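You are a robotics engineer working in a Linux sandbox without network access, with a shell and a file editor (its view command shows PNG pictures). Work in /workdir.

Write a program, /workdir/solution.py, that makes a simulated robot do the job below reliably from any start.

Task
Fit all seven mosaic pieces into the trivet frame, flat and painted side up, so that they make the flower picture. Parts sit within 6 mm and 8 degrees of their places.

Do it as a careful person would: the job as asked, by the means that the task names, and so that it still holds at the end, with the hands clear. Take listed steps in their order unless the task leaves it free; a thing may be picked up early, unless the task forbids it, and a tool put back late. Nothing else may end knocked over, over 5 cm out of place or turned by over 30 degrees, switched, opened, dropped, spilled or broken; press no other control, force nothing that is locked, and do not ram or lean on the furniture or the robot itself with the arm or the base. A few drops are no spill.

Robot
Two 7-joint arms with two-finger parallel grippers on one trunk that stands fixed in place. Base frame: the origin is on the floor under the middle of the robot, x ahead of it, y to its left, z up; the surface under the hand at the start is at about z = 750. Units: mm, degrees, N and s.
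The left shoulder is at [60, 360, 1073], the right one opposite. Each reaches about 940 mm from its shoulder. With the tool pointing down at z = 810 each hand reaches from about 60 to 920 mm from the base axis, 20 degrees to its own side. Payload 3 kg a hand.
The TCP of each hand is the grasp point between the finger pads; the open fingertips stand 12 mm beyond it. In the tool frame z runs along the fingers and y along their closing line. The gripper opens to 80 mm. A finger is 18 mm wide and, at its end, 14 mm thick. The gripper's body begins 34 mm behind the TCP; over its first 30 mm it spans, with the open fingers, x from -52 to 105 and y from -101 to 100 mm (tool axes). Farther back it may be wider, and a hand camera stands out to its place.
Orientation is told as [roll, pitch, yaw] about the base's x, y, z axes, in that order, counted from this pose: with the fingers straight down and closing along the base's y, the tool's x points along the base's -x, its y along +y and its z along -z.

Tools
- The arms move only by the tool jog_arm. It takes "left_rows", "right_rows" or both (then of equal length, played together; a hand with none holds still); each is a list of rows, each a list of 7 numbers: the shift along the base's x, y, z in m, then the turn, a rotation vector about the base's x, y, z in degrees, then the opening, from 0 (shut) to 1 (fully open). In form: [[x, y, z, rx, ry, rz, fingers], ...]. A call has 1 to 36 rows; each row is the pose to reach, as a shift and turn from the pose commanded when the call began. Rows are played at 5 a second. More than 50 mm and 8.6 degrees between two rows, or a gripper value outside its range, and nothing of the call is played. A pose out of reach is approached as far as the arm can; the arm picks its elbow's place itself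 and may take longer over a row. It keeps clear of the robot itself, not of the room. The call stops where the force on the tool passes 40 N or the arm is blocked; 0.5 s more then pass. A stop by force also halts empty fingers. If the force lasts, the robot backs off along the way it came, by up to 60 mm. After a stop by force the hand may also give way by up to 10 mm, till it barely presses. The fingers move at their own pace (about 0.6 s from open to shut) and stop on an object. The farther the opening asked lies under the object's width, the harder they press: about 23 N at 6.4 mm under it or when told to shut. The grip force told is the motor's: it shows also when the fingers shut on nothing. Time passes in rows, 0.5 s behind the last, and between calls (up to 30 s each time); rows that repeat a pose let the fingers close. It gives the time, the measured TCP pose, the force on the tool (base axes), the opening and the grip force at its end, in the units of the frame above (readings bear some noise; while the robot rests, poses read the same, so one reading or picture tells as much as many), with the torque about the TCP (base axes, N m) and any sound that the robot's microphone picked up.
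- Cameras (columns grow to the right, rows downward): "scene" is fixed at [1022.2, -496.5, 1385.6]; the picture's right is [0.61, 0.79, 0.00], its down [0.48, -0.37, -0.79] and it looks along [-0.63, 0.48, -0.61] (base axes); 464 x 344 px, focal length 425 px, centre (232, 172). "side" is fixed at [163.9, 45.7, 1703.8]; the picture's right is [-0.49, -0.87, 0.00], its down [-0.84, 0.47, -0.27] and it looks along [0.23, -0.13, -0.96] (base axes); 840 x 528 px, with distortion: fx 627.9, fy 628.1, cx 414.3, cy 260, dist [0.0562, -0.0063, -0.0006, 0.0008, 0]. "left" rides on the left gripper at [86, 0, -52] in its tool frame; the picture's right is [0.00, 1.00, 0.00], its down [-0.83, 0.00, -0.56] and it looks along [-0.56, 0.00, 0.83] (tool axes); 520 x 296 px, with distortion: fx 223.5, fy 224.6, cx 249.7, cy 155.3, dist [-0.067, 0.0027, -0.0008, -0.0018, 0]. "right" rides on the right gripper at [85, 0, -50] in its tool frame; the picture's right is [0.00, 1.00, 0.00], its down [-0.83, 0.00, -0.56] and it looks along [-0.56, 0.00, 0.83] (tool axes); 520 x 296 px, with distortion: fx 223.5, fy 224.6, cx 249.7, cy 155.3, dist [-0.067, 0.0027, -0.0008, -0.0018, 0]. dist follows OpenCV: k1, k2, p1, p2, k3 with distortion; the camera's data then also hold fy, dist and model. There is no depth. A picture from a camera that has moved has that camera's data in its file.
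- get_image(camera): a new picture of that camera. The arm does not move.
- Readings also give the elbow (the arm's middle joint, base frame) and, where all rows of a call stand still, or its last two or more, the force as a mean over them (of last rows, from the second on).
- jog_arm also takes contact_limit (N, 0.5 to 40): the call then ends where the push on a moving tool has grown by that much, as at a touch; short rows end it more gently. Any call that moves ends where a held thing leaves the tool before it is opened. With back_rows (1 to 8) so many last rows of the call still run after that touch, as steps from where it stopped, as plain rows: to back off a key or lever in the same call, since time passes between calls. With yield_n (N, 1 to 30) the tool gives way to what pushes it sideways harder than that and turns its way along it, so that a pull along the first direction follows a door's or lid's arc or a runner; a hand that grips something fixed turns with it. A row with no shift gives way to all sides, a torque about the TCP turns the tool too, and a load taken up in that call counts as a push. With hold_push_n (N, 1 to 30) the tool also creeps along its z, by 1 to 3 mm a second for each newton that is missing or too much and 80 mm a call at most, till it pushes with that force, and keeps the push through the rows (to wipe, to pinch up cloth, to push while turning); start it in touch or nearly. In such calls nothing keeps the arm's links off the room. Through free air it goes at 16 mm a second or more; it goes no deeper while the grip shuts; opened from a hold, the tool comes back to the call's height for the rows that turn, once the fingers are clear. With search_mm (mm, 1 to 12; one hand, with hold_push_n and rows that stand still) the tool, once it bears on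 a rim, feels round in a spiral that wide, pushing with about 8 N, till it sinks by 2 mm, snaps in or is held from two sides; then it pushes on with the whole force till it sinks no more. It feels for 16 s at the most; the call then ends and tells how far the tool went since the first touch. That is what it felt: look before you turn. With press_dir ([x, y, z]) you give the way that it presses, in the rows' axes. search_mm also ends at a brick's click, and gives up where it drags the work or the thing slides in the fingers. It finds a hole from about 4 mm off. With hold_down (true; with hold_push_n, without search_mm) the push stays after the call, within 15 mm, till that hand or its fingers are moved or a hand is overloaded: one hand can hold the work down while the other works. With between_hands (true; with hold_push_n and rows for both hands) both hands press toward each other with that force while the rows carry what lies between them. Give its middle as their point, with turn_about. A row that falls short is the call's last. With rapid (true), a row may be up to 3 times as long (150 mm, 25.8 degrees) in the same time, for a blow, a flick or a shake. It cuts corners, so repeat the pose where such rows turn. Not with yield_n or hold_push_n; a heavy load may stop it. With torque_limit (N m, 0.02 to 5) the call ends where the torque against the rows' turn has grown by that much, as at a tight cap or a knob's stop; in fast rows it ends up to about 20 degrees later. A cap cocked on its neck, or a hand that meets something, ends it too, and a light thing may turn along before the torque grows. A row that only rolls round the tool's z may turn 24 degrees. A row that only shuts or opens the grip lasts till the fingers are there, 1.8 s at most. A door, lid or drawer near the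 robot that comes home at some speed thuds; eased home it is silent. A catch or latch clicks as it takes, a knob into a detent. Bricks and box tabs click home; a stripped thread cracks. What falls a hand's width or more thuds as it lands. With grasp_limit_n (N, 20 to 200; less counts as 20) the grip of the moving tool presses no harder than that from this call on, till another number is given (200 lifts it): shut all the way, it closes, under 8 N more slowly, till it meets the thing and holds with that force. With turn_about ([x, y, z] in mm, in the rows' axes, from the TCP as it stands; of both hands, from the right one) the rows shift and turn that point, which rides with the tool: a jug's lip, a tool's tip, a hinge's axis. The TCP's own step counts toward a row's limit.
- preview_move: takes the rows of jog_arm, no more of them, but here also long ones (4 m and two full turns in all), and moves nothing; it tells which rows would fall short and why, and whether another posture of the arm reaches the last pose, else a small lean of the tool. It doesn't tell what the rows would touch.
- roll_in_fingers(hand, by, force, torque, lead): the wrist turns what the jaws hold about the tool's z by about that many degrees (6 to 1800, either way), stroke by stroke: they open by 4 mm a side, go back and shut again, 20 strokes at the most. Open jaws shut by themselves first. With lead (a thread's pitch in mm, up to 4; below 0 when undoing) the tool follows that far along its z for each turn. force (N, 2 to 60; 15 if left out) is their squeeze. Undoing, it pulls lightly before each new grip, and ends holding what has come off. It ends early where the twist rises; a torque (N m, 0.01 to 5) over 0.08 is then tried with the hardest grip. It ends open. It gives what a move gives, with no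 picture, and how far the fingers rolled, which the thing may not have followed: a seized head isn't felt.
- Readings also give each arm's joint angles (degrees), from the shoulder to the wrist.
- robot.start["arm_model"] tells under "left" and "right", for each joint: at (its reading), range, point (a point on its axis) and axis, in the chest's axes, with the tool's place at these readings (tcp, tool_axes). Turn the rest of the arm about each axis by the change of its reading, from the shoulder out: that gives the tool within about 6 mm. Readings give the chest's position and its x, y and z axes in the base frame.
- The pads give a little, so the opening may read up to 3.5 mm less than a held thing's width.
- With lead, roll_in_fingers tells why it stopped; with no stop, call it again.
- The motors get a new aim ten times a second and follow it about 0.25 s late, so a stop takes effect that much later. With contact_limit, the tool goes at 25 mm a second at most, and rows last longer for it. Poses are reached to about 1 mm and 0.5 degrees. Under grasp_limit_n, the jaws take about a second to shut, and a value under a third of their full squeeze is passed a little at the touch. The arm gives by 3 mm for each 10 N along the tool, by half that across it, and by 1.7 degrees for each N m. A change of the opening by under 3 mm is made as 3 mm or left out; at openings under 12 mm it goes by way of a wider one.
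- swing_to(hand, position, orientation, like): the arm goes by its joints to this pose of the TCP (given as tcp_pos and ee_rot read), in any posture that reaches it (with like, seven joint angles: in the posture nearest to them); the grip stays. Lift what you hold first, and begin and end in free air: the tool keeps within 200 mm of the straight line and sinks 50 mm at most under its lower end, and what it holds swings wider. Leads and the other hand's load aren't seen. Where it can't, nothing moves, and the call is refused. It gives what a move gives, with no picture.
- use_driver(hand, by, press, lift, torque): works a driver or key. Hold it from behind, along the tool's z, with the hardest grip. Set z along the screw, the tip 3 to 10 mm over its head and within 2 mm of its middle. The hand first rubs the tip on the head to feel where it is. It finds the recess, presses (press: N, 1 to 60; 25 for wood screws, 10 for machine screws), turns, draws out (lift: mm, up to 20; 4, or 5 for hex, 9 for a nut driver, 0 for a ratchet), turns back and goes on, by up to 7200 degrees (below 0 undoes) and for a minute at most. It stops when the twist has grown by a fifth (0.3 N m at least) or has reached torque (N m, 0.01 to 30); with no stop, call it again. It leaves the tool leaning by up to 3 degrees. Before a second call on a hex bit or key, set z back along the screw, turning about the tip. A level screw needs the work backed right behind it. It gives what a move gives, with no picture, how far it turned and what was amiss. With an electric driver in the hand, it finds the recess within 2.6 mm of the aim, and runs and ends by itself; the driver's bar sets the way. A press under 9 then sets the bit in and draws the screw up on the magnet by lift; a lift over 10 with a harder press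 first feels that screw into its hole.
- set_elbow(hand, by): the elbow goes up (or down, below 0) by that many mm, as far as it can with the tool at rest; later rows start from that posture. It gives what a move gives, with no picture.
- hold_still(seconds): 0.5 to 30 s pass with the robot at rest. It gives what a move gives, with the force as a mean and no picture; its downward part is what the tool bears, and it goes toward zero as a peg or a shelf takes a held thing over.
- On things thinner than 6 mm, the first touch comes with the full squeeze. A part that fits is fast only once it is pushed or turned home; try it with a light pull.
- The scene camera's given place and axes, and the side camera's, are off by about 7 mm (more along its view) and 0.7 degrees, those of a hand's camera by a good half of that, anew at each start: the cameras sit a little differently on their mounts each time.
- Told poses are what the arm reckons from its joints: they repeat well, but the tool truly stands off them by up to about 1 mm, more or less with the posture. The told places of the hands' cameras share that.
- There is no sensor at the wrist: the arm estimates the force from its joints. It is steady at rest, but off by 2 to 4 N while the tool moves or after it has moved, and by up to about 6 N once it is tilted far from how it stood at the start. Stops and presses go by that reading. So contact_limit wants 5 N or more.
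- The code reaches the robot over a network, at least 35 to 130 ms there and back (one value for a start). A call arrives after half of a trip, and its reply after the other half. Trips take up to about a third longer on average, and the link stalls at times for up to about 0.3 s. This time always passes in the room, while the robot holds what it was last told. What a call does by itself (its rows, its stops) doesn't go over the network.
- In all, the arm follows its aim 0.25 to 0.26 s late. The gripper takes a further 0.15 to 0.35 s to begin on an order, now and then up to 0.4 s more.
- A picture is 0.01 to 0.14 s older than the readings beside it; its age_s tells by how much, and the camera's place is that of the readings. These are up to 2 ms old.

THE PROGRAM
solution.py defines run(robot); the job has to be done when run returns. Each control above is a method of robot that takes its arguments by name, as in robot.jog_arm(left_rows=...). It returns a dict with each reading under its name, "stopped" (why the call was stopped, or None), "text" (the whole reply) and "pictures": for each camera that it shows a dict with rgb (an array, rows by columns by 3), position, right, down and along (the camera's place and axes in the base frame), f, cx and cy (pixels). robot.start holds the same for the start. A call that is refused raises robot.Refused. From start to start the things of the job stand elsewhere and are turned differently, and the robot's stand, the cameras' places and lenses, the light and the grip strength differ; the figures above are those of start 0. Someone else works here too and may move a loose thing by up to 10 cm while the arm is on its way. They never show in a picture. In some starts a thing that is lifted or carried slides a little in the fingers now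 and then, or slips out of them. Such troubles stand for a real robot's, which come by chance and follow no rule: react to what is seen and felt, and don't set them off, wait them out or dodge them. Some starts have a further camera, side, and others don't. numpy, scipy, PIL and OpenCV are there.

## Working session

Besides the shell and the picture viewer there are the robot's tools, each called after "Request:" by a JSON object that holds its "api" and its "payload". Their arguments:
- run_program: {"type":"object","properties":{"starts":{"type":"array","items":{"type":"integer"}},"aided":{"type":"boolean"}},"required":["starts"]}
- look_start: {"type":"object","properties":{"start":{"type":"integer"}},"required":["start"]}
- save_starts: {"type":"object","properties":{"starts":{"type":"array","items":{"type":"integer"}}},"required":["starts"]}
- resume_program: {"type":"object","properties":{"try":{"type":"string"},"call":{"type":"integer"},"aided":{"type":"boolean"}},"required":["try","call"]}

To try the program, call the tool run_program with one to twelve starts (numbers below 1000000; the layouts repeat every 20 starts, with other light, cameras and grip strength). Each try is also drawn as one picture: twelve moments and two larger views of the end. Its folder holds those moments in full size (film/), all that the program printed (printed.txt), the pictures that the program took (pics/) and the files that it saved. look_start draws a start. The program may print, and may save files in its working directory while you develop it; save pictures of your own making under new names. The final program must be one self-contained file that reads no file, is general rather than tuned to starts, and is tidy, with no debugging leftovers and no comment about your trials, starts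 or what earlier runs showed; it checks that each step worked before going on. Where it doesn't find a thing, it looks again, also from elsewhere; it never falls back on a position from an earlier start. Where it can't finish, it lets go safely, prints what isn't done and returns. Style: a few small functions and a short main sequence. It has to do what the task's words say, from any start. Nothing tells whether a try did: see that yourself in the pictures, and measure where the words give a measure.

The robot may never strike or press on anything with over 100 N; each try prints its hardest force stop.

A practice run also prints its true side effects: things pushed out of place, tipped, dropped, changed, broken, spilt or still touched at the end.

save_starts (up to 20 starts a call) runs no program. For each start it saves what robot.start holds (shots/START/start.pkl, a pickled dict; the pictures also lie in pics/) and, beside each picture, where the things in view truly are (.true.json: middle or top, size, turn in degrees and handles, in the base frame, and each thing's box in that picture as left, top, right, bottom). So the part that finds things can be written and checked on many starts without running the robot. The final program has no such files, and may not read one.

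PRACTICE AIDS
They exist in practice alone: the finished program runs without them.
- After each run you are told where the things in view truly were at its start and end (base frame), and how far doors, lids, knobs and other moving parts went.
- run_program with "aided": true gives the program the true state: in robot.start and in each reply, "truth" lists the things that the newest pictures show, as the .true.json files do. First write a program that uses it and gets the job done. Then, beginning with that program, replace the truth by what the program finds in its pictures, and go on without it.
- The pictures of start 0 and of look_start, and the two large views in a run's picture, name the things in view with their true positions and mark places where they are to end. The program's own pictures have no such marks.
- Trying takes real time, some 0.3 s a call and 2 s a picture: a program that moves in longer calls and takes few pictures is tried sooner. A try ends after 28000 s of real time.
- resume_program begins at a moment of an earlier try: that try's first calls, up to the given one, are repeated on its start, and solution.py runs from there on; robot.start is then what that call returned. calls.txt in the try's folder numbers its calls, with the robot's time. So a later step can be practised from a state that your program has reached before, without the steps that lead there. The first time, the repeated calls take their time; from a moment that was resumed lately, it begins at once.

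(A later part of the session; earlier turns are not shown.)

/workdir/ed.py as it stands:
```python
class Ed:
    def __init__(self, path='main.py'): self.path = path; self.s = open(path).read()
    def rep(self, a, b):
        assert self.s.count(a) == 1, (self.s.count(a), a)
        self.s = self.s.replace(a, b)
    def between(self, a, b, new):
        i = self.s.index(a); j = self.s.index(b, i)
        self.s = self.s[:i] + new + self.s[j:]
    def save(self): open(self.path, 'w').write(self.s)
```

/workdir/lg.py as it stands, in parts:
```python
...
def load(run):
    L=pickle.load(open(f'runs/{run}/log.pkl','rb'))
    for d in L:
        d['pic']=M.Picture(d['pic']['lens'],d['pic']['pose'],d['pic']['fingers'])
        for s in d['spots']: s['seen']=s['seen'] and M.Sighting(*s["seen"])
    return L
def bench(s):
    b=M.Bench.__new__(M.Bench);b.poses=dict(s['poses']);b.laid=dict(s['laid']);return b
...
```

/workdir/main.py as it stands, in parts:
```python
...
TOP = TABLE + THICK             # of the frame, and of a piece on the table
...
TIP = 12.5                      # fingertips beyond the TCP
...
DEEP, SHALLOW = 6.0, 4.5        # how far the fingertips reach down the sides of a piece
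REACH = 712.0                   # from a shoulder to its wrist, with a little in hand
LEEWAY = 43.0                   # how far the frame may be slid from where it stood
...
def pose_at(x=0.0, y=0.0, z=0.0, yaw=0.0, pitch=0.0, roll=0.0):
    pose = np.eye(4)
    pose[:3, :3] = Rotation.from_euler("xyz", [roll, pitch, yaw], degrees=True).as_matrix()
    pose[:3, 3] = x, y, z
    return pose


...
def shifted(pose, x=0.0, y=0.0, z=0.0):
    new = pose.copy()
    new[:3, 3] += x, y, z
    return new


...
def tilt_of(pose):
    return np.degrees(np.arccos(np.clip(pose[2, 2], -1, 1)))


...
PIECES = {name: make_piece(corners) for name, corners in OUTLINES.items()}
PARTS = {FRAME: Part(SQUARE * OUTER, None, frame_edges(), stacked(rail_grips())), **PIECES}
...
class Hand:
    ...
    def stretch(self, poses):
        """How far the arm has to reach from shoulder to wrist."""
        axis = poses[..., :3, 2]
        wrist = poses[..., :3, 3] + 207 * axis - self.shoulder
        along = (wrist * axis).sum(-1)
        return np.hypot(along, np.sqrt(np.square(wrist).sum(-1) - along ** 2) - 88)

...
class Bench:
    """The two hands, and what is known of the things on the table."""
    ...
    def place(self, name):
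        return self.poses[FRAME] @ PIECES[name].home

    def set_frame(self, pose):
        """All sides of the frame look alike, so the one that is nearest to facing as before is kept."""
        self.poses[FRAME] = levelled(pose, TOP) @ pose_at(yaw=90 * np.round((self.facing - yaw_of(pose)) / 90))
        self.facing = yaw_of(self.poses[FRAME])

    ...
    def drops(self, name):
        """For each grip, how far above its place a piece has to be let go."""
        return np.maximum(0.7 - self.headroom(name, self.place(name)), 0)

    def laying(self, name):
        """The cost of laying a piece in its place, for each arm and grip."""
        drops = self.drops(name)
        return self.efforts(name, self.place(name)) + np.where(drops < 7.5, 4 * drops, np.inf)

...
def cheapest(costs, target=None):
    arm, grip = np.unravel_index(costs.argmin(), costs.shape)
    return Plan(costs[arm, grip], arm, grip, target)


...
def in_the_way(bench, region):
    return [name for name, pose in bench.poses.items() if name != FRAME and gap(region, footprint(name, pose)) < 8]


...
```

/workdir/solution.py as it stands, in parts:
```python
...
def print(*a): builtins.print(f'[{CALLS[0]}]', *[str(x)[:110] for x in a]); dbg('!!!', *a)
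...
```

```bash
cd /workdir && cat t_plan.py | head -40; cat > t_excess.py <<'EOF'
import pickle, numpy as np
from main import *
start=pickle.load(open('shots/0/start.pkl','rb'))
class R: pass
r=R(); r.start=start
def trial(x,y,yaw):
    b=Bench(r); b.set_frame(pose_at(x,y,TOP,yaw))
    tools=np.array([shifted(b.place(n),z=TIP-DEEP) for n in PIECES])
    ex=np.minimum(*(h.stretch(tools) for h in b.hands)).max()-REACH+4
    out=[]
    for n in PIECES:
        c=b.laying(n)+PARTS[n].grips.costs
        p=cheapest(c)
        out.append(f"{p.cost:4.0f}/{tilt_of(PARTS[n].grips.poses[p.grip]):2.0f}/{b.drops(n)[p.grip]:.0f}")
        b.laid[n]=PIECES[n].home
    print(f"{x} {y} {yaw} excess {ex:5.1f}",*out)
for y in (0,60,-96,150):
  for yaw in (-90,-74,-115):
    for x in (740,760,776,800,830,860): trial(x,y,yaw)
    print()
EOF
python t_excess.py
```

```text
from t_vis import *
import types
np.set_printoptions(suppress=True,precision=1,linewidth=220)
def mock(s):
    st=pickle.load(open(f'shots/{s}/start.pkl','rb'));b=Bench(types.SimpleNamespace(start=st));b.poses=truth(s);b.set_frame(b.poses[FRAME])
    b.origin=b.poses[FRAME][:2,3]
    b.zone=hull([footprint(n,p) for n,p in b.poses.items()]);return b
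def show(b,n,p):
    g=PARTS[n].grips;G=g.poses[p.grip]
    return f"{n[:5]}:{'LR'[p.arm]} c{p.cost:.0f} p{tilt_of(G):.0f}"+(f" ->{p.target[:2,3].round()}" if p.target is not None else f" d{b.drops(n)[p.grip]:.1f}")
if __name__=="__main__":
  import main,sys
  if sys.argv[1:]: main.LEEWAY=float(sys.argv[1])
  for s in (list(map(int,sys.argv[2:])) or range(20)):
    t=time.time();b=mock(s);out=[]
    for k in range(20):
        if not b.loose():break
        tg,sw=plan_frame(b)
        if not np.allclose(tg,b.poses[FRAME]):
            for n in in_the_way(b,sw):
                p=plan_aside(b,n,0,[sw]);out.append('ASIDE '+show(b,n,p));b.poses[n]=p.target
            p=cheapest(b.taking(FRAME)+b.efforts(FRAME,tg));out.append(f'DRAG {(tg-b.poses[FRAME])[:2,3]} c{p.cost:.0f}');b.poses[FRAME]=tg
        if k==0:
            back=pose_at(86-.563*175,0,.826*175-52)
            out.append(' '.join(''.join('2' if h.effort(pose_at(*b.poses[FRAME][:3,3],y*h.side,28)@back)<np.inf else '1' if h.effort(pose_at(*b.poses[FRAME][:3,3],y*h.side,20)@back)<np.inf else '.' for y in (45,0,-45,-90,-135)) for h in b.hands))
        n=b.loose()[0];p=plan_piece(b,n);out.append(show(b,n,p))
        if p.cost==np.inf: break
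        if p.target is not None: b.poses[n]=p.target
        else:
            b.note(n,snug(b,n));assert n in b.laid
    print(s,round(time.time()-t),' | '.join(out))
740 0 -90 excess  17.7    5/ 0/0    0/ 0/0    3/ 0/0    0/ 0/0   30/15/0    8/ 0/0   29/ 0/5
760 0 -90 excess  35.6   13/ 0/0    0/ 0/0    5/ 0/0    0/ 0/0   51/15/5    8/ 0/0   31/ 0/5
776 0 -90 excess  50.0   26/15/0    0/ 0/0   24/15/0    1/ 0/0   76/30/5    8/ 0/0   34/ 0/5
800 0 -90 excess  71.7   32/15/0    1/ 0/0   27/15/0    4/ 0/0   78/30/5   10/ 0/0   52/15/5
830 0 -90 excess  99.1   55/30/0    4/ 0/0   49/30/0   25/15/0  inf/ 0/0   26/15/0   57/15/5
860 0 -90 excess 126.5  inf/ 0/0   27/15/0  inf/ 0/0   29/15/0  inf/ 0/0   55/15/5   80/30/5

740 0 -74 excess  19.8    3/ 0/0    0/ 0/0    4/ 0/0    0/ 0/0   29/15/0    8/ 0/0   29/ 0/5
760 0 -74 excess  37.7    5/ 0/0    0/ 0/0   24/15/0    0/ 0/0   31/15/0    8/ 0/0   31/ 0/5
776 0 -74 excess  52.1   14/ 0/0    0/ 0/0   25/15/0    1/ 0/0   53/15/5    9/ 0/0   34/ 0/5
800 0 -74 excess  73.7   27/15/0    2/ 0/0   28/15/0    3/ 0/0   76/30/5   11/ 0/0   53/15/5
830 0 -74 excess 101.0   52/30/0   14/ 0/0   52/30/0   25/15/0  inf/ 0/0   26/15/0   59/15/5
860 0 -74 excess 128.4  inf/ 0/0   27/15/0  inf/ 0/0   29/15/0  inf/ 0/0   56/15/5   81/30/5

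740 0 -115 excess  16.4   14/ 0/0    0/ 0/0    1/ 0/0    0/ 0/0    8/ 0/0    8/ 0/0   29/ 0/5
760 0 -115 excess  34.4   28/15/0    0/ 0/0    3/ 0/0    2/ 0/0   29/15/0    8/ 0/0   31/ 0/5
776 0 -115 excess  48.9   32/15/0    0/ 0/0    4/ 0/0    3/ 0/0   30/15/0    8/ 0/0   34/ 0/5
800 0 -115 excess  70.8   56/30/0    1/ 0/0   26/15/0   13/ 0/0   77/30/5   10/ 0/0   53/15/5
830 0 -115 excess  98.3   63/30/0    4/ 0/0   49/30/0   26/15/0  inf/ 0/0   34/15/0   59/15/5
860 0 -115 excess 126.0  inf/ 0/0   27/15/0  inf/ 0/0   51/30/0  inf/ 0/0   56/15/5   80/30/5

740 60 -90 excess   0.2    3/ 0/0    0/ 0/0    4/ 0/0    0/ 0/0    8/ 0/0    8/ 0/0   28/ 0/5
760 60 -90 excess  18.5    4/ 0/0    0/ 0/0   10/ 0/0    0/ 0/0   30/15/0    8/ 0/0   29/ 0/5
776 60 -90 excess  33.2   10/ 0/0    1/ 0/0   26/15/0    0/ 0/0   50/15/5    8/ 0/0   30/ 0/5
800 60 -90 excess  55.3   26/15/0    3/ 0/0   29/15/0    1/ 0/0   76/30/5    8/ 0/0   33/ 0/5
830 60 -90 excess  83.2   35/15/0   16/ 0/0   50/30/0    4/ 0/0   80/30/5   11/ 0/0   54/15/5
860 60 -90 excess 111.1   57/30/0   26/15/0  inf/ 0/0   25/15/0  inf/ 0/0   27/15/0   80/30/5

740 60 -74 excess   4.2    2/ 0/0    0/ 0/0    5/ 0/0    0/ 0/0    7/ 0/0    8/ 0/0   28/ 0/5
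760 60 -74 excess  22.2    3/ 0/0    1/ 0/0   25/15/0    0/ 0/0   15/ 0/0    8/ 0/0   29/ 0/5
776 60 -74 excess  36.6    4/ 0/0    2/ 0/0   27/15/0    0/ 0/0   30/15/0    8/ 0/0   30/ 0/5
800 60 -74 excess  58.4   14/ 0/0    5/ 0/0   49/30/0    1/ 0/0   53/15/5    8/ 0/0   34/ 0/5
830 60 -74 excess  85.8   27/15/0   25/15/0  inf/ 0/0    3/ 0/0   76/30/5   11/ 0/0   53/15/5
860 60 -74 excess 113.4   53/30/0   42/15/0  inf/ 0/0   25/15/0  inf/ 0/0   26/15/0   79/30/5

740 60 -115 excess   0.6    5/ 0/0    0/ 0/0    3/ 0/0    0/ 0/0    8/ 0/0    8/ 0/0   28/ 0/5
760 60 -115 excess  18.7   11/ 0/0    0/ 0/0    4/ 0/0    0/ 0/0   32/15/0    8/ 0/0   28/ 0/5
776 60 -115 excess  33.2   27/15/0    0/ 0/0    9/ 0/0    1/ 0/0   51/15/5    8/ 0/0   30/ 0/5
800 60 -115 excess  55.2   32/15/0    0/ 0/0   26/15/0    3/ 0/0   78/30/5    8/ 0/0   33/ 0/5
830 60 -115 excess  82.7   57/30/0    3/ 0/0   32/15/0   24/15/0  inf/ 0/0   11/ 0/0   53/15/5
860 60 -115 excess 110.4  inf/ 0/0   21/ 0/0   56/30/0   27/15/0  inf/ 0/0   34/15/0   76/30/5

740 -96 -90 excess  -9.3    5/ 0/0    0/ 0/0    1/ 0/0    0/ 0/0    6/ 0/0    8/ 0/0   28/ 0/5
760 -96 -90 excess   9.0   10/ 0/0    0/ 0/0    1/ 0/0    0/ 0/0    8/ 0/0    8/ 0/0   28/ 0/5
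776 -96 -90 excess  23.7   29/15/0    0/ 0/0    3/ 0/0    1/ 0/0   30/15/0    8/ 0/0   29/ 0/5
800 -96 -90 excess  45.8   31/15/0    0/ 0/0    7/ 0/0    3/ 0/0   55/15/5    8/ 0/0   31/ 0/5
830 -96 -90 excess  73.6   54/30/0    1/ 0/0   26/15/0   24/15/0   80/30/5   10/ 0/0   52/15/5
860 -96 -90 excess 101.6  inf/ 0/0    4/ 0/0   50/30/0   27/15/0  inf/ 0/0   33/15/0   54/15/5

740 -96 -74 excess -13.9    4/ 0/0    0/ 0/0    1/ 0/0    0/ 0/0    6/ 0/0    8/ 0/0   28/ 0/5
760 -96 -74 excess   4.8    5/ 0/0    0/ 0/0    3/ 0/0    0/ 0/0    8/ 0/0    8/ 0/0   28/ 0/5
776 -96 -74 excess  19.7   13/ 0/0    0/ 0/0    4/ 0/0    0/ 0/0   50/15/5    8/ 0/0   29/ 0/5
800 -96 -74 excess  42.2   30/15/0    0/ 0/0   24/15/0    2/ 0/0   55/15/5    8/ 0/0   31/ 0/5
830 -96 -74 excess  70.5   37/15/0    2/ 0/0   27/15/0    6/ 0/0   77/30/5   10/ 0/0   52/15/5
860 -96 -74 excess  98.9   59/30/0    8/ 0/0   52/30/0   25/15/0  inf/ 0/0   14/ 0/0   56/15/5

740 -96 -115 excess  -3.6    5/ 0/0    0/ 0/0    1/ 0/0    0/ 0/0    5/ 0/0    8/ 0/0   28/ 0/5
760 -96 -115 excess  14.9   14/ 0/0    0/ 0/0    1/ 0/0    2/ 0/0    6/ 0/0    8/ 0/0   28/ 0/5
776 -96 -115 excess  29.8   30/15/0    0/ 0/0    1/ 0/0    3/ 0/0    8/ 0/0    8/ 0/0   29/ 0/5
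800 -96 -115 excess  52.2   53/30/0    0/ 0/0    3/ 0/0   25/15/0   29/15/0    9/ 0/0   31/ 0/5
830 -96 -115 excess  80.2  inf/ 0/0    0/ 0/0   25/15/0   31/15/0   76/30/5   12/ 0/0   52/15/5
860 -96 -115 excess 108.4  inf/ 0/0    3/ 0/0   30/15/0   56/30/0  inf/ 0/0   33/15/0   54/15/5

740 150 -90 excess -30.1    2/ 0/0    0/ 0/0    1/ 0/0    0/ 0/0    5/ 0/0    8/ 0/0   28/ 0/5
760 150 -90 excess -11.1    2/ 0/0    0/ 0/0    2/ 0/0    0/ 0/0    7/ 0/0    8/ 0/0   28/ 0/5
776 150 -90 excess   4.1    4/ 0/0    0/ 0/0    4/ 0/0    0/ 0/0    8/ 0/0    8/ 0/0   28/ 0/5
800 150 -90 excess  27.0    9/ 0/0    0/ 0/0   24/15/0    0/ 0/0   50/15/5    8/ 0/0   29/ 0/5
830 150 -90 excess  55.8   27/15/0    2/ 0/0   27/15/0    2/ 0/0   77/30/5    8/ 0/0   33/ 0/5
860 150 -90 excess  84.6   37/15/0    7/ 0/0   50/30/0    6/ 0/0  inf/ 0/0   11/ 0/0   54/15/5

740 150 -74 excess -29.6    2/ 0/0    0/ 0/0    1/ 0/0    0/ 0/0    4/ 0/0    8/ 0/0   28/ 0/5
760 150 -74 excess -10.9    2/ 0/0    0/ 0/0    3/ 0/0    0/ 0/0    6/ 0/0    8/ 0/0   28/ 0/5
776 150 -74 excess   4.2    2/ 0/0    0/ 0/0    5/ 0/0    0/ 0/0    8/ 0/0    8/ 0/0   28/ 0/5
800 150 -74 excess  26.8    4/ 0/0    1/ 0/0   26/15/0    0/ 0/0   30/15/0    8/ 0/0   29/ 0/5
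830 150 -74 excess  55.2   25/15/0    4/ 0/0   48/30/0    1/ 0/0   54/15/5    8/ 0/0   33/ 0/5
860 150 -74 excess  83.8   33/15/0   24/15/0  inf/ 0/0    4/ 0/0   77/30/5   11/ 0/0   54/15/5

740 150 -115 excess -32.0    2/ 0/0    0/ 0/0    1/ 0/0    0/ 0/0    5/ 0/0    8/ 0/0   28/ 0/5
760 150 -115 excess -13.2    4/ 0/0    0/ 0/0    1/ 0/0    0/ 0/0    6/ 0/0    8/ 0/0   28/ 0/5
776 150 -115 excess   2.0    6/ 0/0    0/ 0/0    2/ 0/0    0/ 0/0    8/ 0/0    8/ 0/0   28/ 0/5
800 150 -115 excess  24.7   27/15/0    0/ 0/0    4/ 0/0    1/ 0/0   51/15/5    8/ 0/0   29/ 0/5
830 150 -115 excess  53.2   32/15/0    0/ 0/0   25/15/0    4/ 0/0   78/30/5    8/ 0/0   32/ 0/5
860 150 -115 excess  82.2   58/30/0    3/ 0/0   30/15/0   25/15/0  inf/ 0/0   11/ 0/0   53/15/5
```

```bash
cd /workdir && cat > /tmp/e.py <<'EOF'
from ed import Ed
e=Ed()
e.rep('''# how far the frame may be slid from where it stood''','''# the frame is slid no farther than this while the job allows it''')
e.rep('''product(np.linspace(0, LEEWAY, 5), range(105, 256, 15))]''','''product(np.linspace(0, 2 * LEEWAY, 9), range(105, 256, 15))]''')
e.rep('''        bother = (way > 0) * (3 + way / 10 + 8 * len(in_the_way(bench, swept)))
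        options.append((max(stretch - REACH + 4, 0) + bother, pose, swept))
''','''        bother = 3 + way / 10 + 8 * len(in_the_way(bench, swept)) + 30 * (norm(point - bench.origin) > LEEWAY + 1)
        options.append((max(stretch - REACH + 4, 0) + bother * (way > 0), pose, swept))
''')
e.save()
EOF
PYTHONPATH=. python /tmp/e.py && awk 'length>120' main.py; cat main.py debug.txt > solution.py && python -c "import solution" && rm -f dbg.txt; head -5 t_vis.py; python t_plan.py | cut -c1-150; sed -n 64,70p runs/027_start255/calls.txt
```

```text
import time,pickle,json,sys
t=time.time()
from main import *
NAMES=["flower centre",'two dots','top petals','side petals','three dots','stem','leaves']
def truth(s):
0 6 22222 22222 | two d:R c2 p0 d0.0 | three:R c1 p0 d0.0 | side :L c1 p0 d0.0 | leave:L c0 p0 d0.0 | top p:L c4 p0 d0.0 | stem:R c2 p0 d0.0 | flowe:L
1 6 1...2 1...2 | two d:L c3 p0 d0.0 | three:L c2 p0 d0.0 | side :L c20 p0 ->[644. 110.] | side :R c4 p0 d0.0 | leave:R c2 p0 d0.0 | top p:L c8 p0 d0.
2 7 21122 ....2 | two d:R c22 p0 ->[ 593. -119.] | two d:L c2 p0 d0.0 | three:L c1 p0 d0.0 | side :L c2 p0 d0.0 | leave:L c0 p0 d0.0 | top p:L c6 p0 d
3 6 22222 ..... | two d:L c7 p0 d0.0 | three:L c0 p0 d0.0 | side :L c1 p0 d0.0 | leave:L c2 p0 d0.0 | top p:L c4 p0 d0.0 | stem:R c18 p0 ->[695.  25.]
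4 6 22222 21122 | two d:R c2 p0 d0.0 | three:L c0 p0 d0.0 | side :L c1 p0 d0.0 | leave:L c0 p0 d0.0 | top p:L c19 p0 ->[597. 190.] | top p:L c4 p0 d0.
5 6 DRAG [-5.4  9.3] c0 | 1..12 ....2 | two d:R c19 p0 ->[683. -58.] | two d:L c3 p0 d0.0 | three:L c1 p0 d0.0 | side :L c3 p0 d0.0 | leave:L c2 p0 d0
6 5 2..22 2..12 | two d:L c4 p0 d0.0 | three:L c0 p0 d0.0 | side :L c2 p0 d0.0 | leave:L c0 p0 d0.0 | top p:L c5 p0 d0.0 | stem:R c18 p0 ->[ 712. -186
7 8 ASIDE flowe:L c18 p0 ->[668. -71.] | DRAG [-37.2  21.5] c0 | 1..12 ....2 | two d:R c43 p0 ->[ 748. -111.] | two d:L c28 p15 d0.0 | three:L c0 p0 d
8 4 22222 1...2 | two d:L c4 p0 d0.0 | three:L c2 p0 d0.0 | side :L c2 p0 d0.0 | leave:L c2 p0 d0.0 | top p:L c4 p0 d0.0 | stem:R c2 p0 d0.0 | flowe:L
9 6 DRAG [-41.5 -11.1] c0 | ..... ....2 | two d:R c14 p0 d0.0 | three:R c2 p0 d0.0 | side :R c7 p0 d0.0 | leave:R c1 p0 d0.0 | top p:R c53 p15 d5.2 | 
10 5 DRAG [-32.2   0. ] c0 | 2...2 2..12 | two d:L c2 p0 d0.0 | three:L c0 p0 d0.0 | side :R c5 p0 d0.0 | leave:R c0 p0 d0.0 | top p:L c8 p0 d0.0 | st
11 4 2...2 2..12 | two d:R c5 p0 d0.0 | three:R c1 p0 d0.0 | side :R c1 p0 d0.0 | leave:R c0 p0 d0.0 | top p:L c9 p0 d0.0 | stem:R c2 p0 d0.0 | flowe:
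12 4 22122 22222 | two d:R c2 p0 d0.0 | three:L c0 p0 d0.0 | side :L c1 p0 d0.0 | leave:R c0 p0 d0.0 | top p:L c5 p0 d0.0 | stem:R c14 p0 d0.0 | flowe
13 4 22222 2...2 | two d:L c8 p0 d0.0 | three:L c0 p0 d0.0 | side :L c1 p0 d0.0 | leave:L c0 p0 d0.0 | top p:L c8 p0 d0.0 | stem:L c11 p0 d0.0 | flowe
14 6 DRAG [-15.2 -15.2] c0 | 1...2 2..12 | two d:R c10 p0 d0.0 | three:L c1 p0 d0.0 | side :L c16 p0 ->[639. 119.] | side :R c1 p0 d0.0 | leave:R c0 p
15 8 ASIDE top p:R c19 p0 ->[ 776. -128.] | DRAG [-41.5  11.1] c0 | 1..12 ..... | two d:L c9 p0 d0.0 | three:L c0 p0 d0.0 | side :L c4 p0 d0.0 | leave
16 5 21122 2..12 | two d:L c5 p0 d0.0 | three:L c0 p0 d0.0 | side :L c1 p0 d0.0 | leave:L c0 p0 d0.0 | top p:L c4 p0 d0.0 | stem:R c2 p0 d0.0 | flowe:
17 4 22222 2...2 | two d:L c3 p0 d0.0 | three:L c0 p0 d0.0 | side :L c1 p0 d0.0 | leave:L c0 p0 d0.0 | top p:L c8 p0 d0.0 | stem:R c2 p0 d0.0 | flowe:
18 5 22222 ..... | two d:L c2 p0 d0.0 | three:L c0 p0 d0.0 | side :L c1 p0 d0.0 | leave:L c5 p0 d0.0 | top p:L c4 p0 d0.0 | stem:R c6 p0 d0.0 | flowe:
19 6 22122 22122 | two d:R c2 p0 d0.0 | three:L c0 p0 d0.0 | side :L c1 p0 d0.0 | leave:R c0 p0 d0.0 | top p:L c4 p0 d0.0 | stem:R c6 p0 d0.0 | flowe:
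64 138.4 s jog_arm
65 140.0 s jog_arm
66 141.9 s jog_arm
67 143.5 s jog_arm
68 147.1 s jog_arm
69 147.2 s get_image
70 152.9 s jog_arm
```

Request:
{"api": "resume_program", "payload": {"try": "027_start255", "call": 67}}

```text
start 255: the program ran to its end; ended at 651 s after 261 calls; force stops 0; side effects: none; picture: runs/028_start255/film.png
truly, at the start (base frame, mm): trivet frame middle [794.0, 76.0, 756.0], turned -89.0 degrees; mosaic piece middle [712.0, -172.0, 756.0], turned -171.0 degrees; mosaic piece middle [701.0, -65.0, 756.0], turned 58.0 degrees; mosaic piece middle [652.0, 120.0, 756.0], turned -129.0 degrees; mosaic piece middle [763.0, 234.0, 756.0], turned 172.0 degrees; mosaic piece middle [648.0, 216.0, 756.0], turned -78.0 degrees; mosaic piece middle [771.0, -288.0, 756.0], turned -39.0 degrees; mosaic piece middle [818.0, -69.0, 756.0], turned -120.0 degrees
truly, at the end (base frame, mm): trivet frame middle [755.0, 79.0, 756.0], turned -91.0 degrees; mosaic piece middle [752.0, 76.0, 764.0], turned -92.0 degrees; mosaic piece middle [794.0, 119.0, 764.0], turned -92.0 degrees; mosaic piece middle [800.0, 67.0, 764.0], turned -91.0 degrees; mosaic piece middle [782.0, 35.0, 764.0], turned -91.0 degrees; mosaic piece middle [717.0, 41.0, 764.0], turned -91.0 degrees; mosaic piece middle [711.0, 102.0, 764.0], turned -92.0 degrees; mosaic piece middle [729.0, 124.0, 764.0], turned -91.0 degrees
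truly, parts that move: pink booklet cover turns from 0 (shut) to 178 (open) degrees: -0 at the start, -0 to -0 on the way, -0 at the end
[261] The mosaic is complete.
[261] real 389 cpu 106 pictures 67
```

```bash
cd /workdir && cp main.py main_v7.py && cp main.py solution.py && python -c "import solution" && grep -nE "open\(|pickle|dbg|truth|start[0-9]" solution.py; grep -n "print(" solution.py
```

```text
271:def footprint(name, pose):
577:        frame = footprint(FRAME, self.poses[FRAME])
579:                   and (pose[2, 3] > TOP + 3 or tilt_of(pose) > 5 or gap(frame, footprint(name, pose)) < -8)}
610:        roomy = all(gap(footprint(name, seat), footprint(other, PIECES[other].home))
663:        others += [footprint(other, there) for other, there in self.things(name).items() if other != FRAME]
664:        return np.array([gap(footprint(name, pose), other) for other in others])
702:        taken = [footprint(other, pose) for other, pose in self.things(name).items()] + self.shunned
704:            rims = grid.reshape(2, -1).T[:, None] + walk(footprint(name, pose_at(yaw=yaw)), 6)[0]
748:            inside = -outside(bench.zone, footprint(name, target)).max()
772:    return [name for name, pose in bench.poses.items() if name != FRAME and gap(region, footprint(name, pose)) < 8]
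788:        swept = hull([footprint(FRAME, frame), footprint(FRAME, pose)])
845:        bench.zone = hull([footprint(name, pose) for name, pose in bench.poses.items()])
868:    bench.enclose([footprint(name, pose) for name, pose in poses.items() if bench.seated(name, pose)])
964:        bench.shunned.append(footprint(name, plan.target))
1097:            print(trouble)
1100:            print(trouble)
1106:    print("Not laid: " + ", ".join(bench.loose()) + "." if bench.loose() else "The mosaic is complete.")
```

Request:
{"api": "run_program", "payload": {"starts": [1000,1001,1002,1003,1004,1005,1006,1007,1008,1009]}}

```text
start 1000: the program ran to its end; ended at 374 s after 193 calls; force stops 0; side effects: none; picture: runs/029_start1000/film.png
truly, at the start (base frame, mm): trivet frame middle [592.0, 1.0, 756.0], turned -88.0 degrees; mosaic piece middle [418.0, -155.0, 756.0], turned -105.0 degrees; mosaic piece middle [497.0, -376.0, 756.0], turned -168.0 degrees; mosaic piece middle [633.0, 138.0, 756.0], turned 28.0 degrees; mosaic piece middle [470.0, 184.0, 756.0], turned -85.0 degrees; mosaic piece middle [452.0, 5.0, 756.0], turned 2.0 degrees; mosaic piece middle [583.0, -281.0, 756.0], turned -162.0 degrees; mosaic piece middle [588.0, -149.0, 756.0], turned 20.0 degrees; lid middle [905.0, -240.0, 969.0], turned -50.0 degrees
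truly, at the end (base frame, mm): trivet frame middle [593.0, 1.0, 756.0], turned -88.0 degrees; mosaic piece middle [590.0, -2.0, 764.0], turned -88.0 degrees; mosaic piece middle [630.0, 43.0, 764.0], turned -88.0 degrees; mosaic piece middle [638.0, -9.0, 764.0], turned -88.0 degrees; mosaic piece middle [621.0, -42.0, 764.0], turned -88.0 degrees; mosaic piece middle [556.0, -39.0, 764.0], turned -88.0 degrees; mosaic piece middle [548.0, 21.0, 764.0], turned -89.0 degrees; mosaic piece middle [565.0, 44.0, 764.0], turned -88.0 degrees
truly, parts that move: lighter trigger slides from 0 (shut) to 8 (open) mm: -0 at the start, -0 to -0 on the way, -0 at the end; pink booklet cover turns from 0 (shut) to 178 (open) degrees: -0 at the start, -0 to -0 on the way, -0 at the end
The mosaic is complete.

start 1001: the program ran to its end; ended at 470 s after 220 calls; force stops 0; side effects: none; picture: runs/029_start1001/film.png
truly, at the start (base frame, mm): trivet frame middle [727.0, 6.0, 756.0], turned -154.0 degrees; mosaic piece middle [588.0, -301.0, 756.0], turned -24.0 degrees; mosaic piece middle [574.0, 138.0, 756.0], turned 98.0 degrees; mosaic piece middle [783.0, 275.0, 756.0], turned -25.0 degrees; mosaic piece middle [595.0, 214.0, 756.0], turned -76.0 degrees; mosaic piece middle [582.0, 304.0, 756.0], turned 0.0 degrees; mosaic piece middle [616.0, -196.0, 756.0], turned 140.0 degrees; mosaic piece middle [685.0, -302.0, 756.0], turned 85.0 degrees; new tea light middle [892.0, 215.0, 761.0], turned -90.0 degrees; new tea light middle [880.0, 160.0, 761.0], turned -90.0 degrees
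truly, at the end (base frame, mm): trivet frame middle [726.0, 6.0, 756.0], turned -154.0 degrees; mosaic piece middle [724.0, 2.0, 764.0], turned -65.0 degrees; mosaic piece middle [742.0, 59.0, 764.0], turned -65.0 degrees; mosaic piece middle [771.0, 14.0, 764.0], turned -64.0 degrees; mosaic piece middle [769.0, -22.0, 764.0], turned -64.0 degrees; mosaic piece middle [709.0, -46.0, 764.0], turned -64.0 degrees; mosaic piece middle [676.0, 6.0, 764.0], turned -65.0 degrees; mosaic piece middle [683.0, 34.0, 764.0], turned -64.0 degrees
truly, parts that move: lighter trigger slides from 0 (shut) to 8 (open) mm: -0 at the start, -0 to -0 on the way, -0 at the end; pink booklet cover turns from 0 (shut) to 178 (open) degrees: -0 at the start, -0 to -0 on the way, -0 at the end
The left hand didn't get there: stopped in row 4 (left hand): the held thing left the tool; the commanded pose is now the measured one.
The mosaic is complete.

start 1002: the program ran to its end; ended at 474 s after 237 calls; force stops 0; side effects: none; picture: runs/029_start1002/film.png
truly, at the start (base frame, mm): trivet frame middle [706.0, 103.0, 756.0], turned -93.0 degrees; mosaic piece middle [661.0, -147.0, 756.0], turned 69.0 degrees; mosaic piece middle [604.0, -284.0, 756.0], turned 43.0 degrees; mosaic piece middle [772.0, 239.0, 756.0], turned -174.0 degrees; mosaic piece middle [624.0, 262.0, 756.0], turned 60.0 degrees; mosaic piece middle [587.0, 356.0, 756.0], turned -40.0 degrees; mosaic piece middle [742.0, -283.0, 756.0], turned 125.0 degrees; mosaic piece middle [652.0, -51.0, 756.0], turned 172.0 degrees; new tea light middle [880.0, 210.0, 761.0], turned -90.0 degrees; new tea light middle [892.0, 265.0, 761.0], turned -90.0 degrees; amber candle holder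 middle [950.0, 150.0, 767.0], turned -90.0 degrees; candle snuffer middle [998.0, 311.0, 759.0], turned -90.0 degrees
truly, at the end (base frame, mm): trivet frame middle [709.0, 102.0, 756.0], turned -91.0 degrees; mosaic piece middle [705.0, 99.0, 764.0], turned -91.0 degrees; mosaic piece middle [748.0, 142.0, 764.0], turned -91.0 degrees; mosaic piece middle [752.0, 87.0, 764.0], turned -88.0 degrees; mosaic piece middle [735.0, 58.0, 764.0], turned -91.0 degrees; mosaic piece middle [671.0, 64.0, 764.0], turned -91.0 degrees; mosaic piece middle [665.0, 124.0, 764.0], turned -91.0 degrees; mosaic piece middle [683.0, 146.0, 764.0], turned -91.0 degrees
truly, parts that move: lighter trigger slides from 0 (shut) to 8 (open) mm: -0 at the start, -0 to -0 on the way, -0 at the end; pink booklet cover turns from 0 (shut) to 178 (open) degrees: -0 at the start, -0 to -0 on the way, -0 at the end
The right hand didn't feel a piece where it was seen.
The mosaic is complete.

start 1003: the program ran to its end; ended at 397 s after 208 calls; force stops 0; side effects: none; picture: runs/029_start1003/film.png
truly, at the start (base frame, mm): trivet frame middle [693.0, 177.0, 756.0], turned -95.0 degrees; mosaic piece middle [604.0, -150.0, 756.0], turned 17.0 degrees; mosaic piece middle [773.0, 25.0, 756.0], turned 175.0 degrees; mosaic piece middle [752.0, 347.0, 756.0], turned 65.0 degrees; mosaic piece middle [655.0, 381.0, 756.0], turned -180.0 degrees; mosaic piece middle [578.0, 321.0, 756.0], turned 0.0 degrees; mosaic piece middle [710.0, -125.0, 756.0], turned 116.0 degrees; mosaic piece middle [566.0, 27.0, 756.0], turned -15.0 degrees
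truly, at the end (base frame, mm): trivet frame middle [693.0, 176.0, 756.0], turned -95.0 degrees; mosaic piece middle [690.0, 174.0, 764.0], turned -95.0 degrees; mosaic piece middle [735.0, 213.0, 764.0], turned -95.0 degrees; mosaic piece middle [737.0, 160.0, 764.0], turned -95.0 degrees; mosaic piece middle [716.0, 130.0, 764.0], turned -96.0 degrees; mosaic piece middle [653.0, 141.0, 764.0], turned -96.0 degrees; mosaic piece middle [650.0, 201.0, 764.0], turned -96.0 degrees; mosaic piece middle [671.0, 222.0, 764.0], turned -95.0 degrees
truly, parts that move: pink booklet cover turns from 0 (shut) to 178 (open) degrees: -0 at the start, -0 to -0 on the way, -0 at the end; lighter trigger slides from 0 (shut) to 8 (open) mm: -0 at the start, -0 to -0 on the way, -0 at the end
The mosaic is complete.

start 1004: the program ran to its end; ended at 458 s after 250 calls; force stops 0; side effects: none; picture: runs/029_start1004/film.png
truly, at the start (base frame, mm): trivet frame middle [607.0, 55.0, 756.0], turned 3.0 degrees; mosaic piece middle [488.0, -300.0, 756.0], turned -61.0 degrees; mosaic piece middle [626.0, -151.0, 756.0], turned 23.0 degrees; mosaic piece middle [585.0, 305.0, 756.0], turned 157.0 degrees; mosaic piece middle [450.0, 59.0, 756.0], turned 162.0 degrees; mosaic piece middle [533.0, 214.0, 756.0], turned -21.0 degrees; mosaic piece middle [472.0, -188.0, 756.0], turned -89.0 degrees; mosaic piece middle [449.0, -72.0, 756.0], turned 160.0 degrees; new tea light middle [730.0, 160.0, 761.0], turned -90.0 degrees; new tea light middle [742.0, 215.0, 761.0], turned -90.0 degrees; amber candle holder middle [800.0, 100.0, 767.0], turned -90.0 degrees; candle snuffer middle [848.0, 261.0, 759.0], turned -90.0 degrees; lid middle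 [905.0, -190.0, 969.0], turned -50.0 degrees; pink booklet cover middle [787.0, -360.0, 753.0], turned to -0.0 degrees (shut 0.0, open 178.0); pink booklet middle [787.0, -359.0, 751.0], turned -98.0 degrees; water bottle middle [905.0, -190.0, 862.0], turned -50.0 degrees
truly, at the end (base frame, mm): trivet frame middle [607.0, 55.0, 756.0], turned 4.0 degrees; mosaic piece middle [604.0, 50.0, 764.0], turned -86.0 degrees; mosaic piece middle [641.0, 97.0, 764.0], turned -86.0 degrees; mosaic piece middle [652.0, 46.0, 764.0], turned -86.0 degrees; mosaic piece middle [637.0, 13.0, 764.0], turned -86.0 degrees; mosaic piece middle [572.0, 13.0, 764.0], turned -86.0 degrees; mosaic piece middle [560.0, 74.0, 764.0], turned -86.0 degrees; mosaic piece middle [576.0, 97.0, 764.0], turned -86.0 degrees
truly, parts that move: pink booklet cover turns from 0 (shut) to 178 (open) degrees: -0 at the start, -0 to -0 on the way, -0 at the end; lighter trigger slides from 0 (shut) to 8 (open) mm: -0 at the start, -0 to -0 on the way, -0 at the end
The mosaic is complete.

start 1005: the program ran to its end; ended at 662 s after 300 calls; force stops 0; side effects: none; picture: runs/029_start1005/film.png
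truly, at the start (base frame, mm): trivet frame middle [751.0, 68.0, 756.0], turned -9.0 degrees; mosaic piece middle [588.0, -139.0, 756.0], turned -74.0 degrees; mosaic piece middle [763.0, -97.0, 756.0], turned 13.0 degrees; mosaic piece middle [728.0, 380.0, 756.0], turned 150.0 degrees; mosaic piece middle [738.0, 230.0, 756.0], turned -116.0 degrees; mosaic piece middle [591.0, 398.0, 756.0], turned 54.0 degrees; mosaic piece middle [777.0, -224.0, 756.0], turned -103.0 degrees; mosaic piece middle [626.0, 248.0, 756.0], turned 34.0 degrees
truly, at the end (base frame, mm): trivet frame middle [744.0, 80.0, 756.0], turned -7.0 degrees; mosaic piece middle [742.0, 77.0, 764.0], turned -97.0 degrees; mosaic piece middle [787.0, 116.0, 764.0], turned -97.0 degrees; mosaic piece middle [788.0, 62.0, 764.0], turned -97.0 degrees; mosaic piece middle [767.0, 33.0, 764.0], turned -97.0 degrees; mosaic piece middle [703.0, 45.0, 764.0], turned -97.0 degrees; mosaic piece middle [703.0, 106.0, 764.0], turned -96.0 degrees; mosaic piece middle [723.0, 126.0, 764.0], turned -96.0 degrees
truly, parts that move: pink booklet cover turns from 0 (shut) to 178 (open) degrees: -0 at the start, -0 to -0 on the way, -0 at the end
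The trivet frame isn't seen where it was expected.
The left hand didn't get there: stopped in row 6 (left hand): the held thing left the tool; the commanded pose is now the measured one.
The left hand didn't get there: stopped in row 6 (left hand): the held thing left the tool; the commanded pose is now the measured one.
The mosaic is complete.

start 1006: the program ran to its end; ended at 463 s after 232 calls; force stops 0; side effects: none; picture: runs/029_start1006/film.png
truly, at the start (base frame, mm): trivet frame middle [692.0, 21.0, 756.0], turned -170.0 degrees; mosaic piece middle [595.0, -353.0, 756.0], turned 95.0 degrees; mosaic piece middle [545.0, 40.0, 756.0], turned 18.0 degrees; mosaic piece middle [683.0, 247.0, 756.0], turned -140.0 degrees; mosaic piece middle [684.0, 160.0, 756.0], turned -91.0 degrees; mosaic piece middle [565.0, 197.0, 756.0], turned -162.0 degrees; mosaic piece middle [704.0, -225.0, 756.0], turned 57.0 degrees; mosaic piece middle [560.0, -193.0, 756.0], turned 130.0 degrees; new tea light middle [842.0, 165.0, 761.0], turned -90.0 degrees; new tea light middle [830.0, 110.0, 761.0], turned -90.0 degrees
truly, at the end (base frame, mm): trivet frame middle [694.0, 21.0, 756.0], turned -170.0 degrees; mosaic piece middle [692.0, 16.0, 764.0], turned -80.0 degrees; mosaic piece middle [724.0, 68.0, 764.0], turned -80.0 degrees; mosaic piece middle [740.0, 18.0, 764.0], turned -80.0 degrees; mosaic piece middle [729.0, -17.0, 764.0], turned -80.0 degrees; mosaic piece middle [664.0, -24.0, 764.0], turned -80.0 degrees; mosaic piece middle [646.0, 34.0, 764.0], turned -80.0 degrees; mosaic piece middle [659.0, 59.0, 764.0], turned -79.0 degrees
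truly, parts that move: lighter trigger slides from 0 (shut) to 8 (open) mm: -0 at the start, -0 to -0 on the way, -0 at the end; pink booklet cover turns from 0 (shut) to 178 (open) degrees: -0 at the start, -0 to -0 on the way, -0 at the end
The stem isn't seen where it was expected.
The mosaic is complete.

start 1007: the program ran to its end; ended at 524 s after 267 calls; force stops 0; side effects: none; picture: runs/029_start1007/film.png
truly, at the start (base frame, mm): trivet frame middle [779.0, 43.0, 756.0], turned -97.0 degrees; mosaic piece middle [640.0, 43.0, 756.0], turned -173.0 degrees; mosaic piece middle [757.0, -123.0, 756.0], turned -157.0 degrees; mosaic piece middle [816.0, 299.0, 756.0], turned -32.0 degrees; mosaic piece middle [826.0, 203.0, 756.0], turned -130.0 degrees; mosaic piece middle [705.0, 270.0, 756.0], turned -98.0 degrees; mosaic piece middle [831.0, -236.0, 756.0], turned -26.0 degrees; mosaic piece middle [725.0, -220.0, 756.0], turned -41.0 degrees; new tea light middle [930.0, 160.0, 761.0], turned -90.0 degrees; new tea light middle [942.0, 215.0, 761.0], turned -90.0 degrees
truly, at the end (base frame, mm): trivet frame middle [744.0, 64.0, 756.0], turned -98.0 degrees; mosaic piece middle [740.0, 60.0, 764.0], turned -97.0 degrees; mosaic piece middle [787.0, 99.0, 764.0], turned -98.0 degrees; mosaic piece middle [786.0, 46.0, 764.0], turned -98.0 degrees; mosaic piece middle [764.0, 17.0, 764.0], turned -98.0 degrees; mosaic piece middle [701.0, 30.0, 764.0], turned -98.0 degrees; mosaic piece middle [702.0, 91.0, 764.0], turned -98.0 degrees; mosaic piece middle [723.0, 110.0, 764.0], turned -97.0 degrees
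truly, parts that move: lighter trigger slides from 0 (shut) to 8 (open) mm: -0 at the start, -0 to -0 on the way, -0 at the end; pink booklet cover turns from 0 (shut) to 178 (open) degrees: -0 at the start, -0 to -0 on the way, -0 at the end
The flower centre isn't seen where it was expected.
The mosaic is complete.

start 1008: the program ran to its end; ended at 424 s after 216 calls; force stops 0; side effects: none; picture: runs/029_start1008/film.png
truly, at the start (base frame, mm): trivet frame middle [664.0, 126.0, 756.0], turned -94.0 degrees; mosaic piece middle [521.0, 11.0, 756.0], turned -87.0 degrees; mosaic piece middle [553.0, -108.0, 756.0], turned 11.0 degrees; mosaic piece middle [559.0, 374.0, 756.0], turned -68.0 degrees; mosaic piece middle [591.0, 286.0, 756.0], turned 95.0 degrees; mosaic piece middle [681.0, 369.0, 756.0], turned 110.0 degrees; mosaic piece middle [666.0, -95.0, 756.0], turned -19.0 degrees; mosaic piece middle [487.0, 172.0, 756.0], turned 36.0 degrees; lid middle [955.0, -90.0, 969.0], turned -50.0 degrees; water bottle middle [955.0, -90.0, 862.0], turned -50.0 degrees; pink booklet cover middle [837.0, -260.0, 753.0], turned to -0.0 degrees (shut 0.0, open 178.0); pink booklet middle [837.0, -259.0, 751.0], turned -98.0 degrees; candle glass middle [920.0, -202.0, 780.0], turned -90.0 degrees; tea light middle [919.0, -203.0, 765.0], turned -90.0 degrees; yellow clay pellet middle [875.0, -314.0, 753.0], turned -58.0 degrees; new tea light middle [780.0, 260.0, 761.0], turned -90.0 degrees
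truly, at the end (base frame, mm): trivet frame middle [667.0, 123.0, 756.0], turned -94.0 degrees; mosaic piece middle [664.0, 119.0, 764.0], turned -94.0 degrees; mosaic piece middle [707.0, 160.0, 764.0], turned -94.0 degrees; mosaic piece middle [711.0, 107.0, 764.0], turned -94.0 degrees; mosaic piece middle [691.0, 77.0, 764.0], turned -94.0 degrees; mosaic piece middle [627.0, 86.0, 764.0], turned -94.0 degrees; mosaic piece middle [624.0, 147.0, 764.0], turned -94.0 degrees; mosaic piece middle [644.0, 168.0, 764.0], turned -94.0 degrees
truly, parts that move: pink booklet cover turns from 0 (shut) to 178 (open) degrees: -0 at the start, -0 to -0 on the way, -0 at the end; lighter trigger slides from 0 (shut) to 8 (open) mm: -0 at the start, -0 to -0 on the way, -0 at the end
The right hand didn't feel a piece where it was seen.
The mosaic is complete.

start 1009: the program ran to its end; ended at 536 s after 262 calls; force stops 0; side effects: none; picture: runs/029_start1009/film.png
truly, at the start (base frame, mm): trivet frame middle [819.0, -85.0, 756.0], turned 106.0 degrees; mosaic piece middle [670.0, -340.0, 756.0], turned 113.0 degrees; mosaic piece middle [666.0, -215.0, 756.0], turned 0.0 degrees; mosaic piece middle [684.0, 186.0, 756.0], turned -7.0 degrees; mosaic piece middle [617.0, 92.0, 756.0], turned 168.0 degrees; mosaic piece middle [693.0, 79.0, 756.0], turned 171.0 degrees; mosaic piece middle [775.0, -309.0, 756.0], turned 89.0 degrees; mosaic piece middle [646.0, -94.0, 756.0], turned -140.0 degrees
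truly, at the end (base frame, mm): trivet frame middle [777.0, -95.0, 756.0], turned 107.0 degrees; mosaic piece middle [775.0, -99.0, 764.0], turned -73.0 degrees; mosaic piece middle [802.0, -45.0, 764.0], turned -73.0 degrees; mosaic piece middle [824.0, -94.0, 764.0], turned -73.0 degrees; mosaic piece middle [816.0, -129.0, 764.0], turned -73.0 degrees; mosaic piece middle [752.0, -144.0, 764.0], turned -73.0 degrees; mosaic piece middle [728.0, -86.0, 764.0], turned -73.0 degrees; mosaic piece middle [738.0, -61.0, 764.0], turned -73.0 degrees
truly, parts that move: pink booklet cover turns from 0 (shut) to 178 (open) degrees: -0 at the start, -0 to -0 on the way, -0 at the end; lighter trigger slides from 0 (shut) to 8 (open) mm: -0 at the start, -0 to -0 on the way, -0 at the end
The left camera's pictures of the side petals don't agree.
The mosaic is complete.
```

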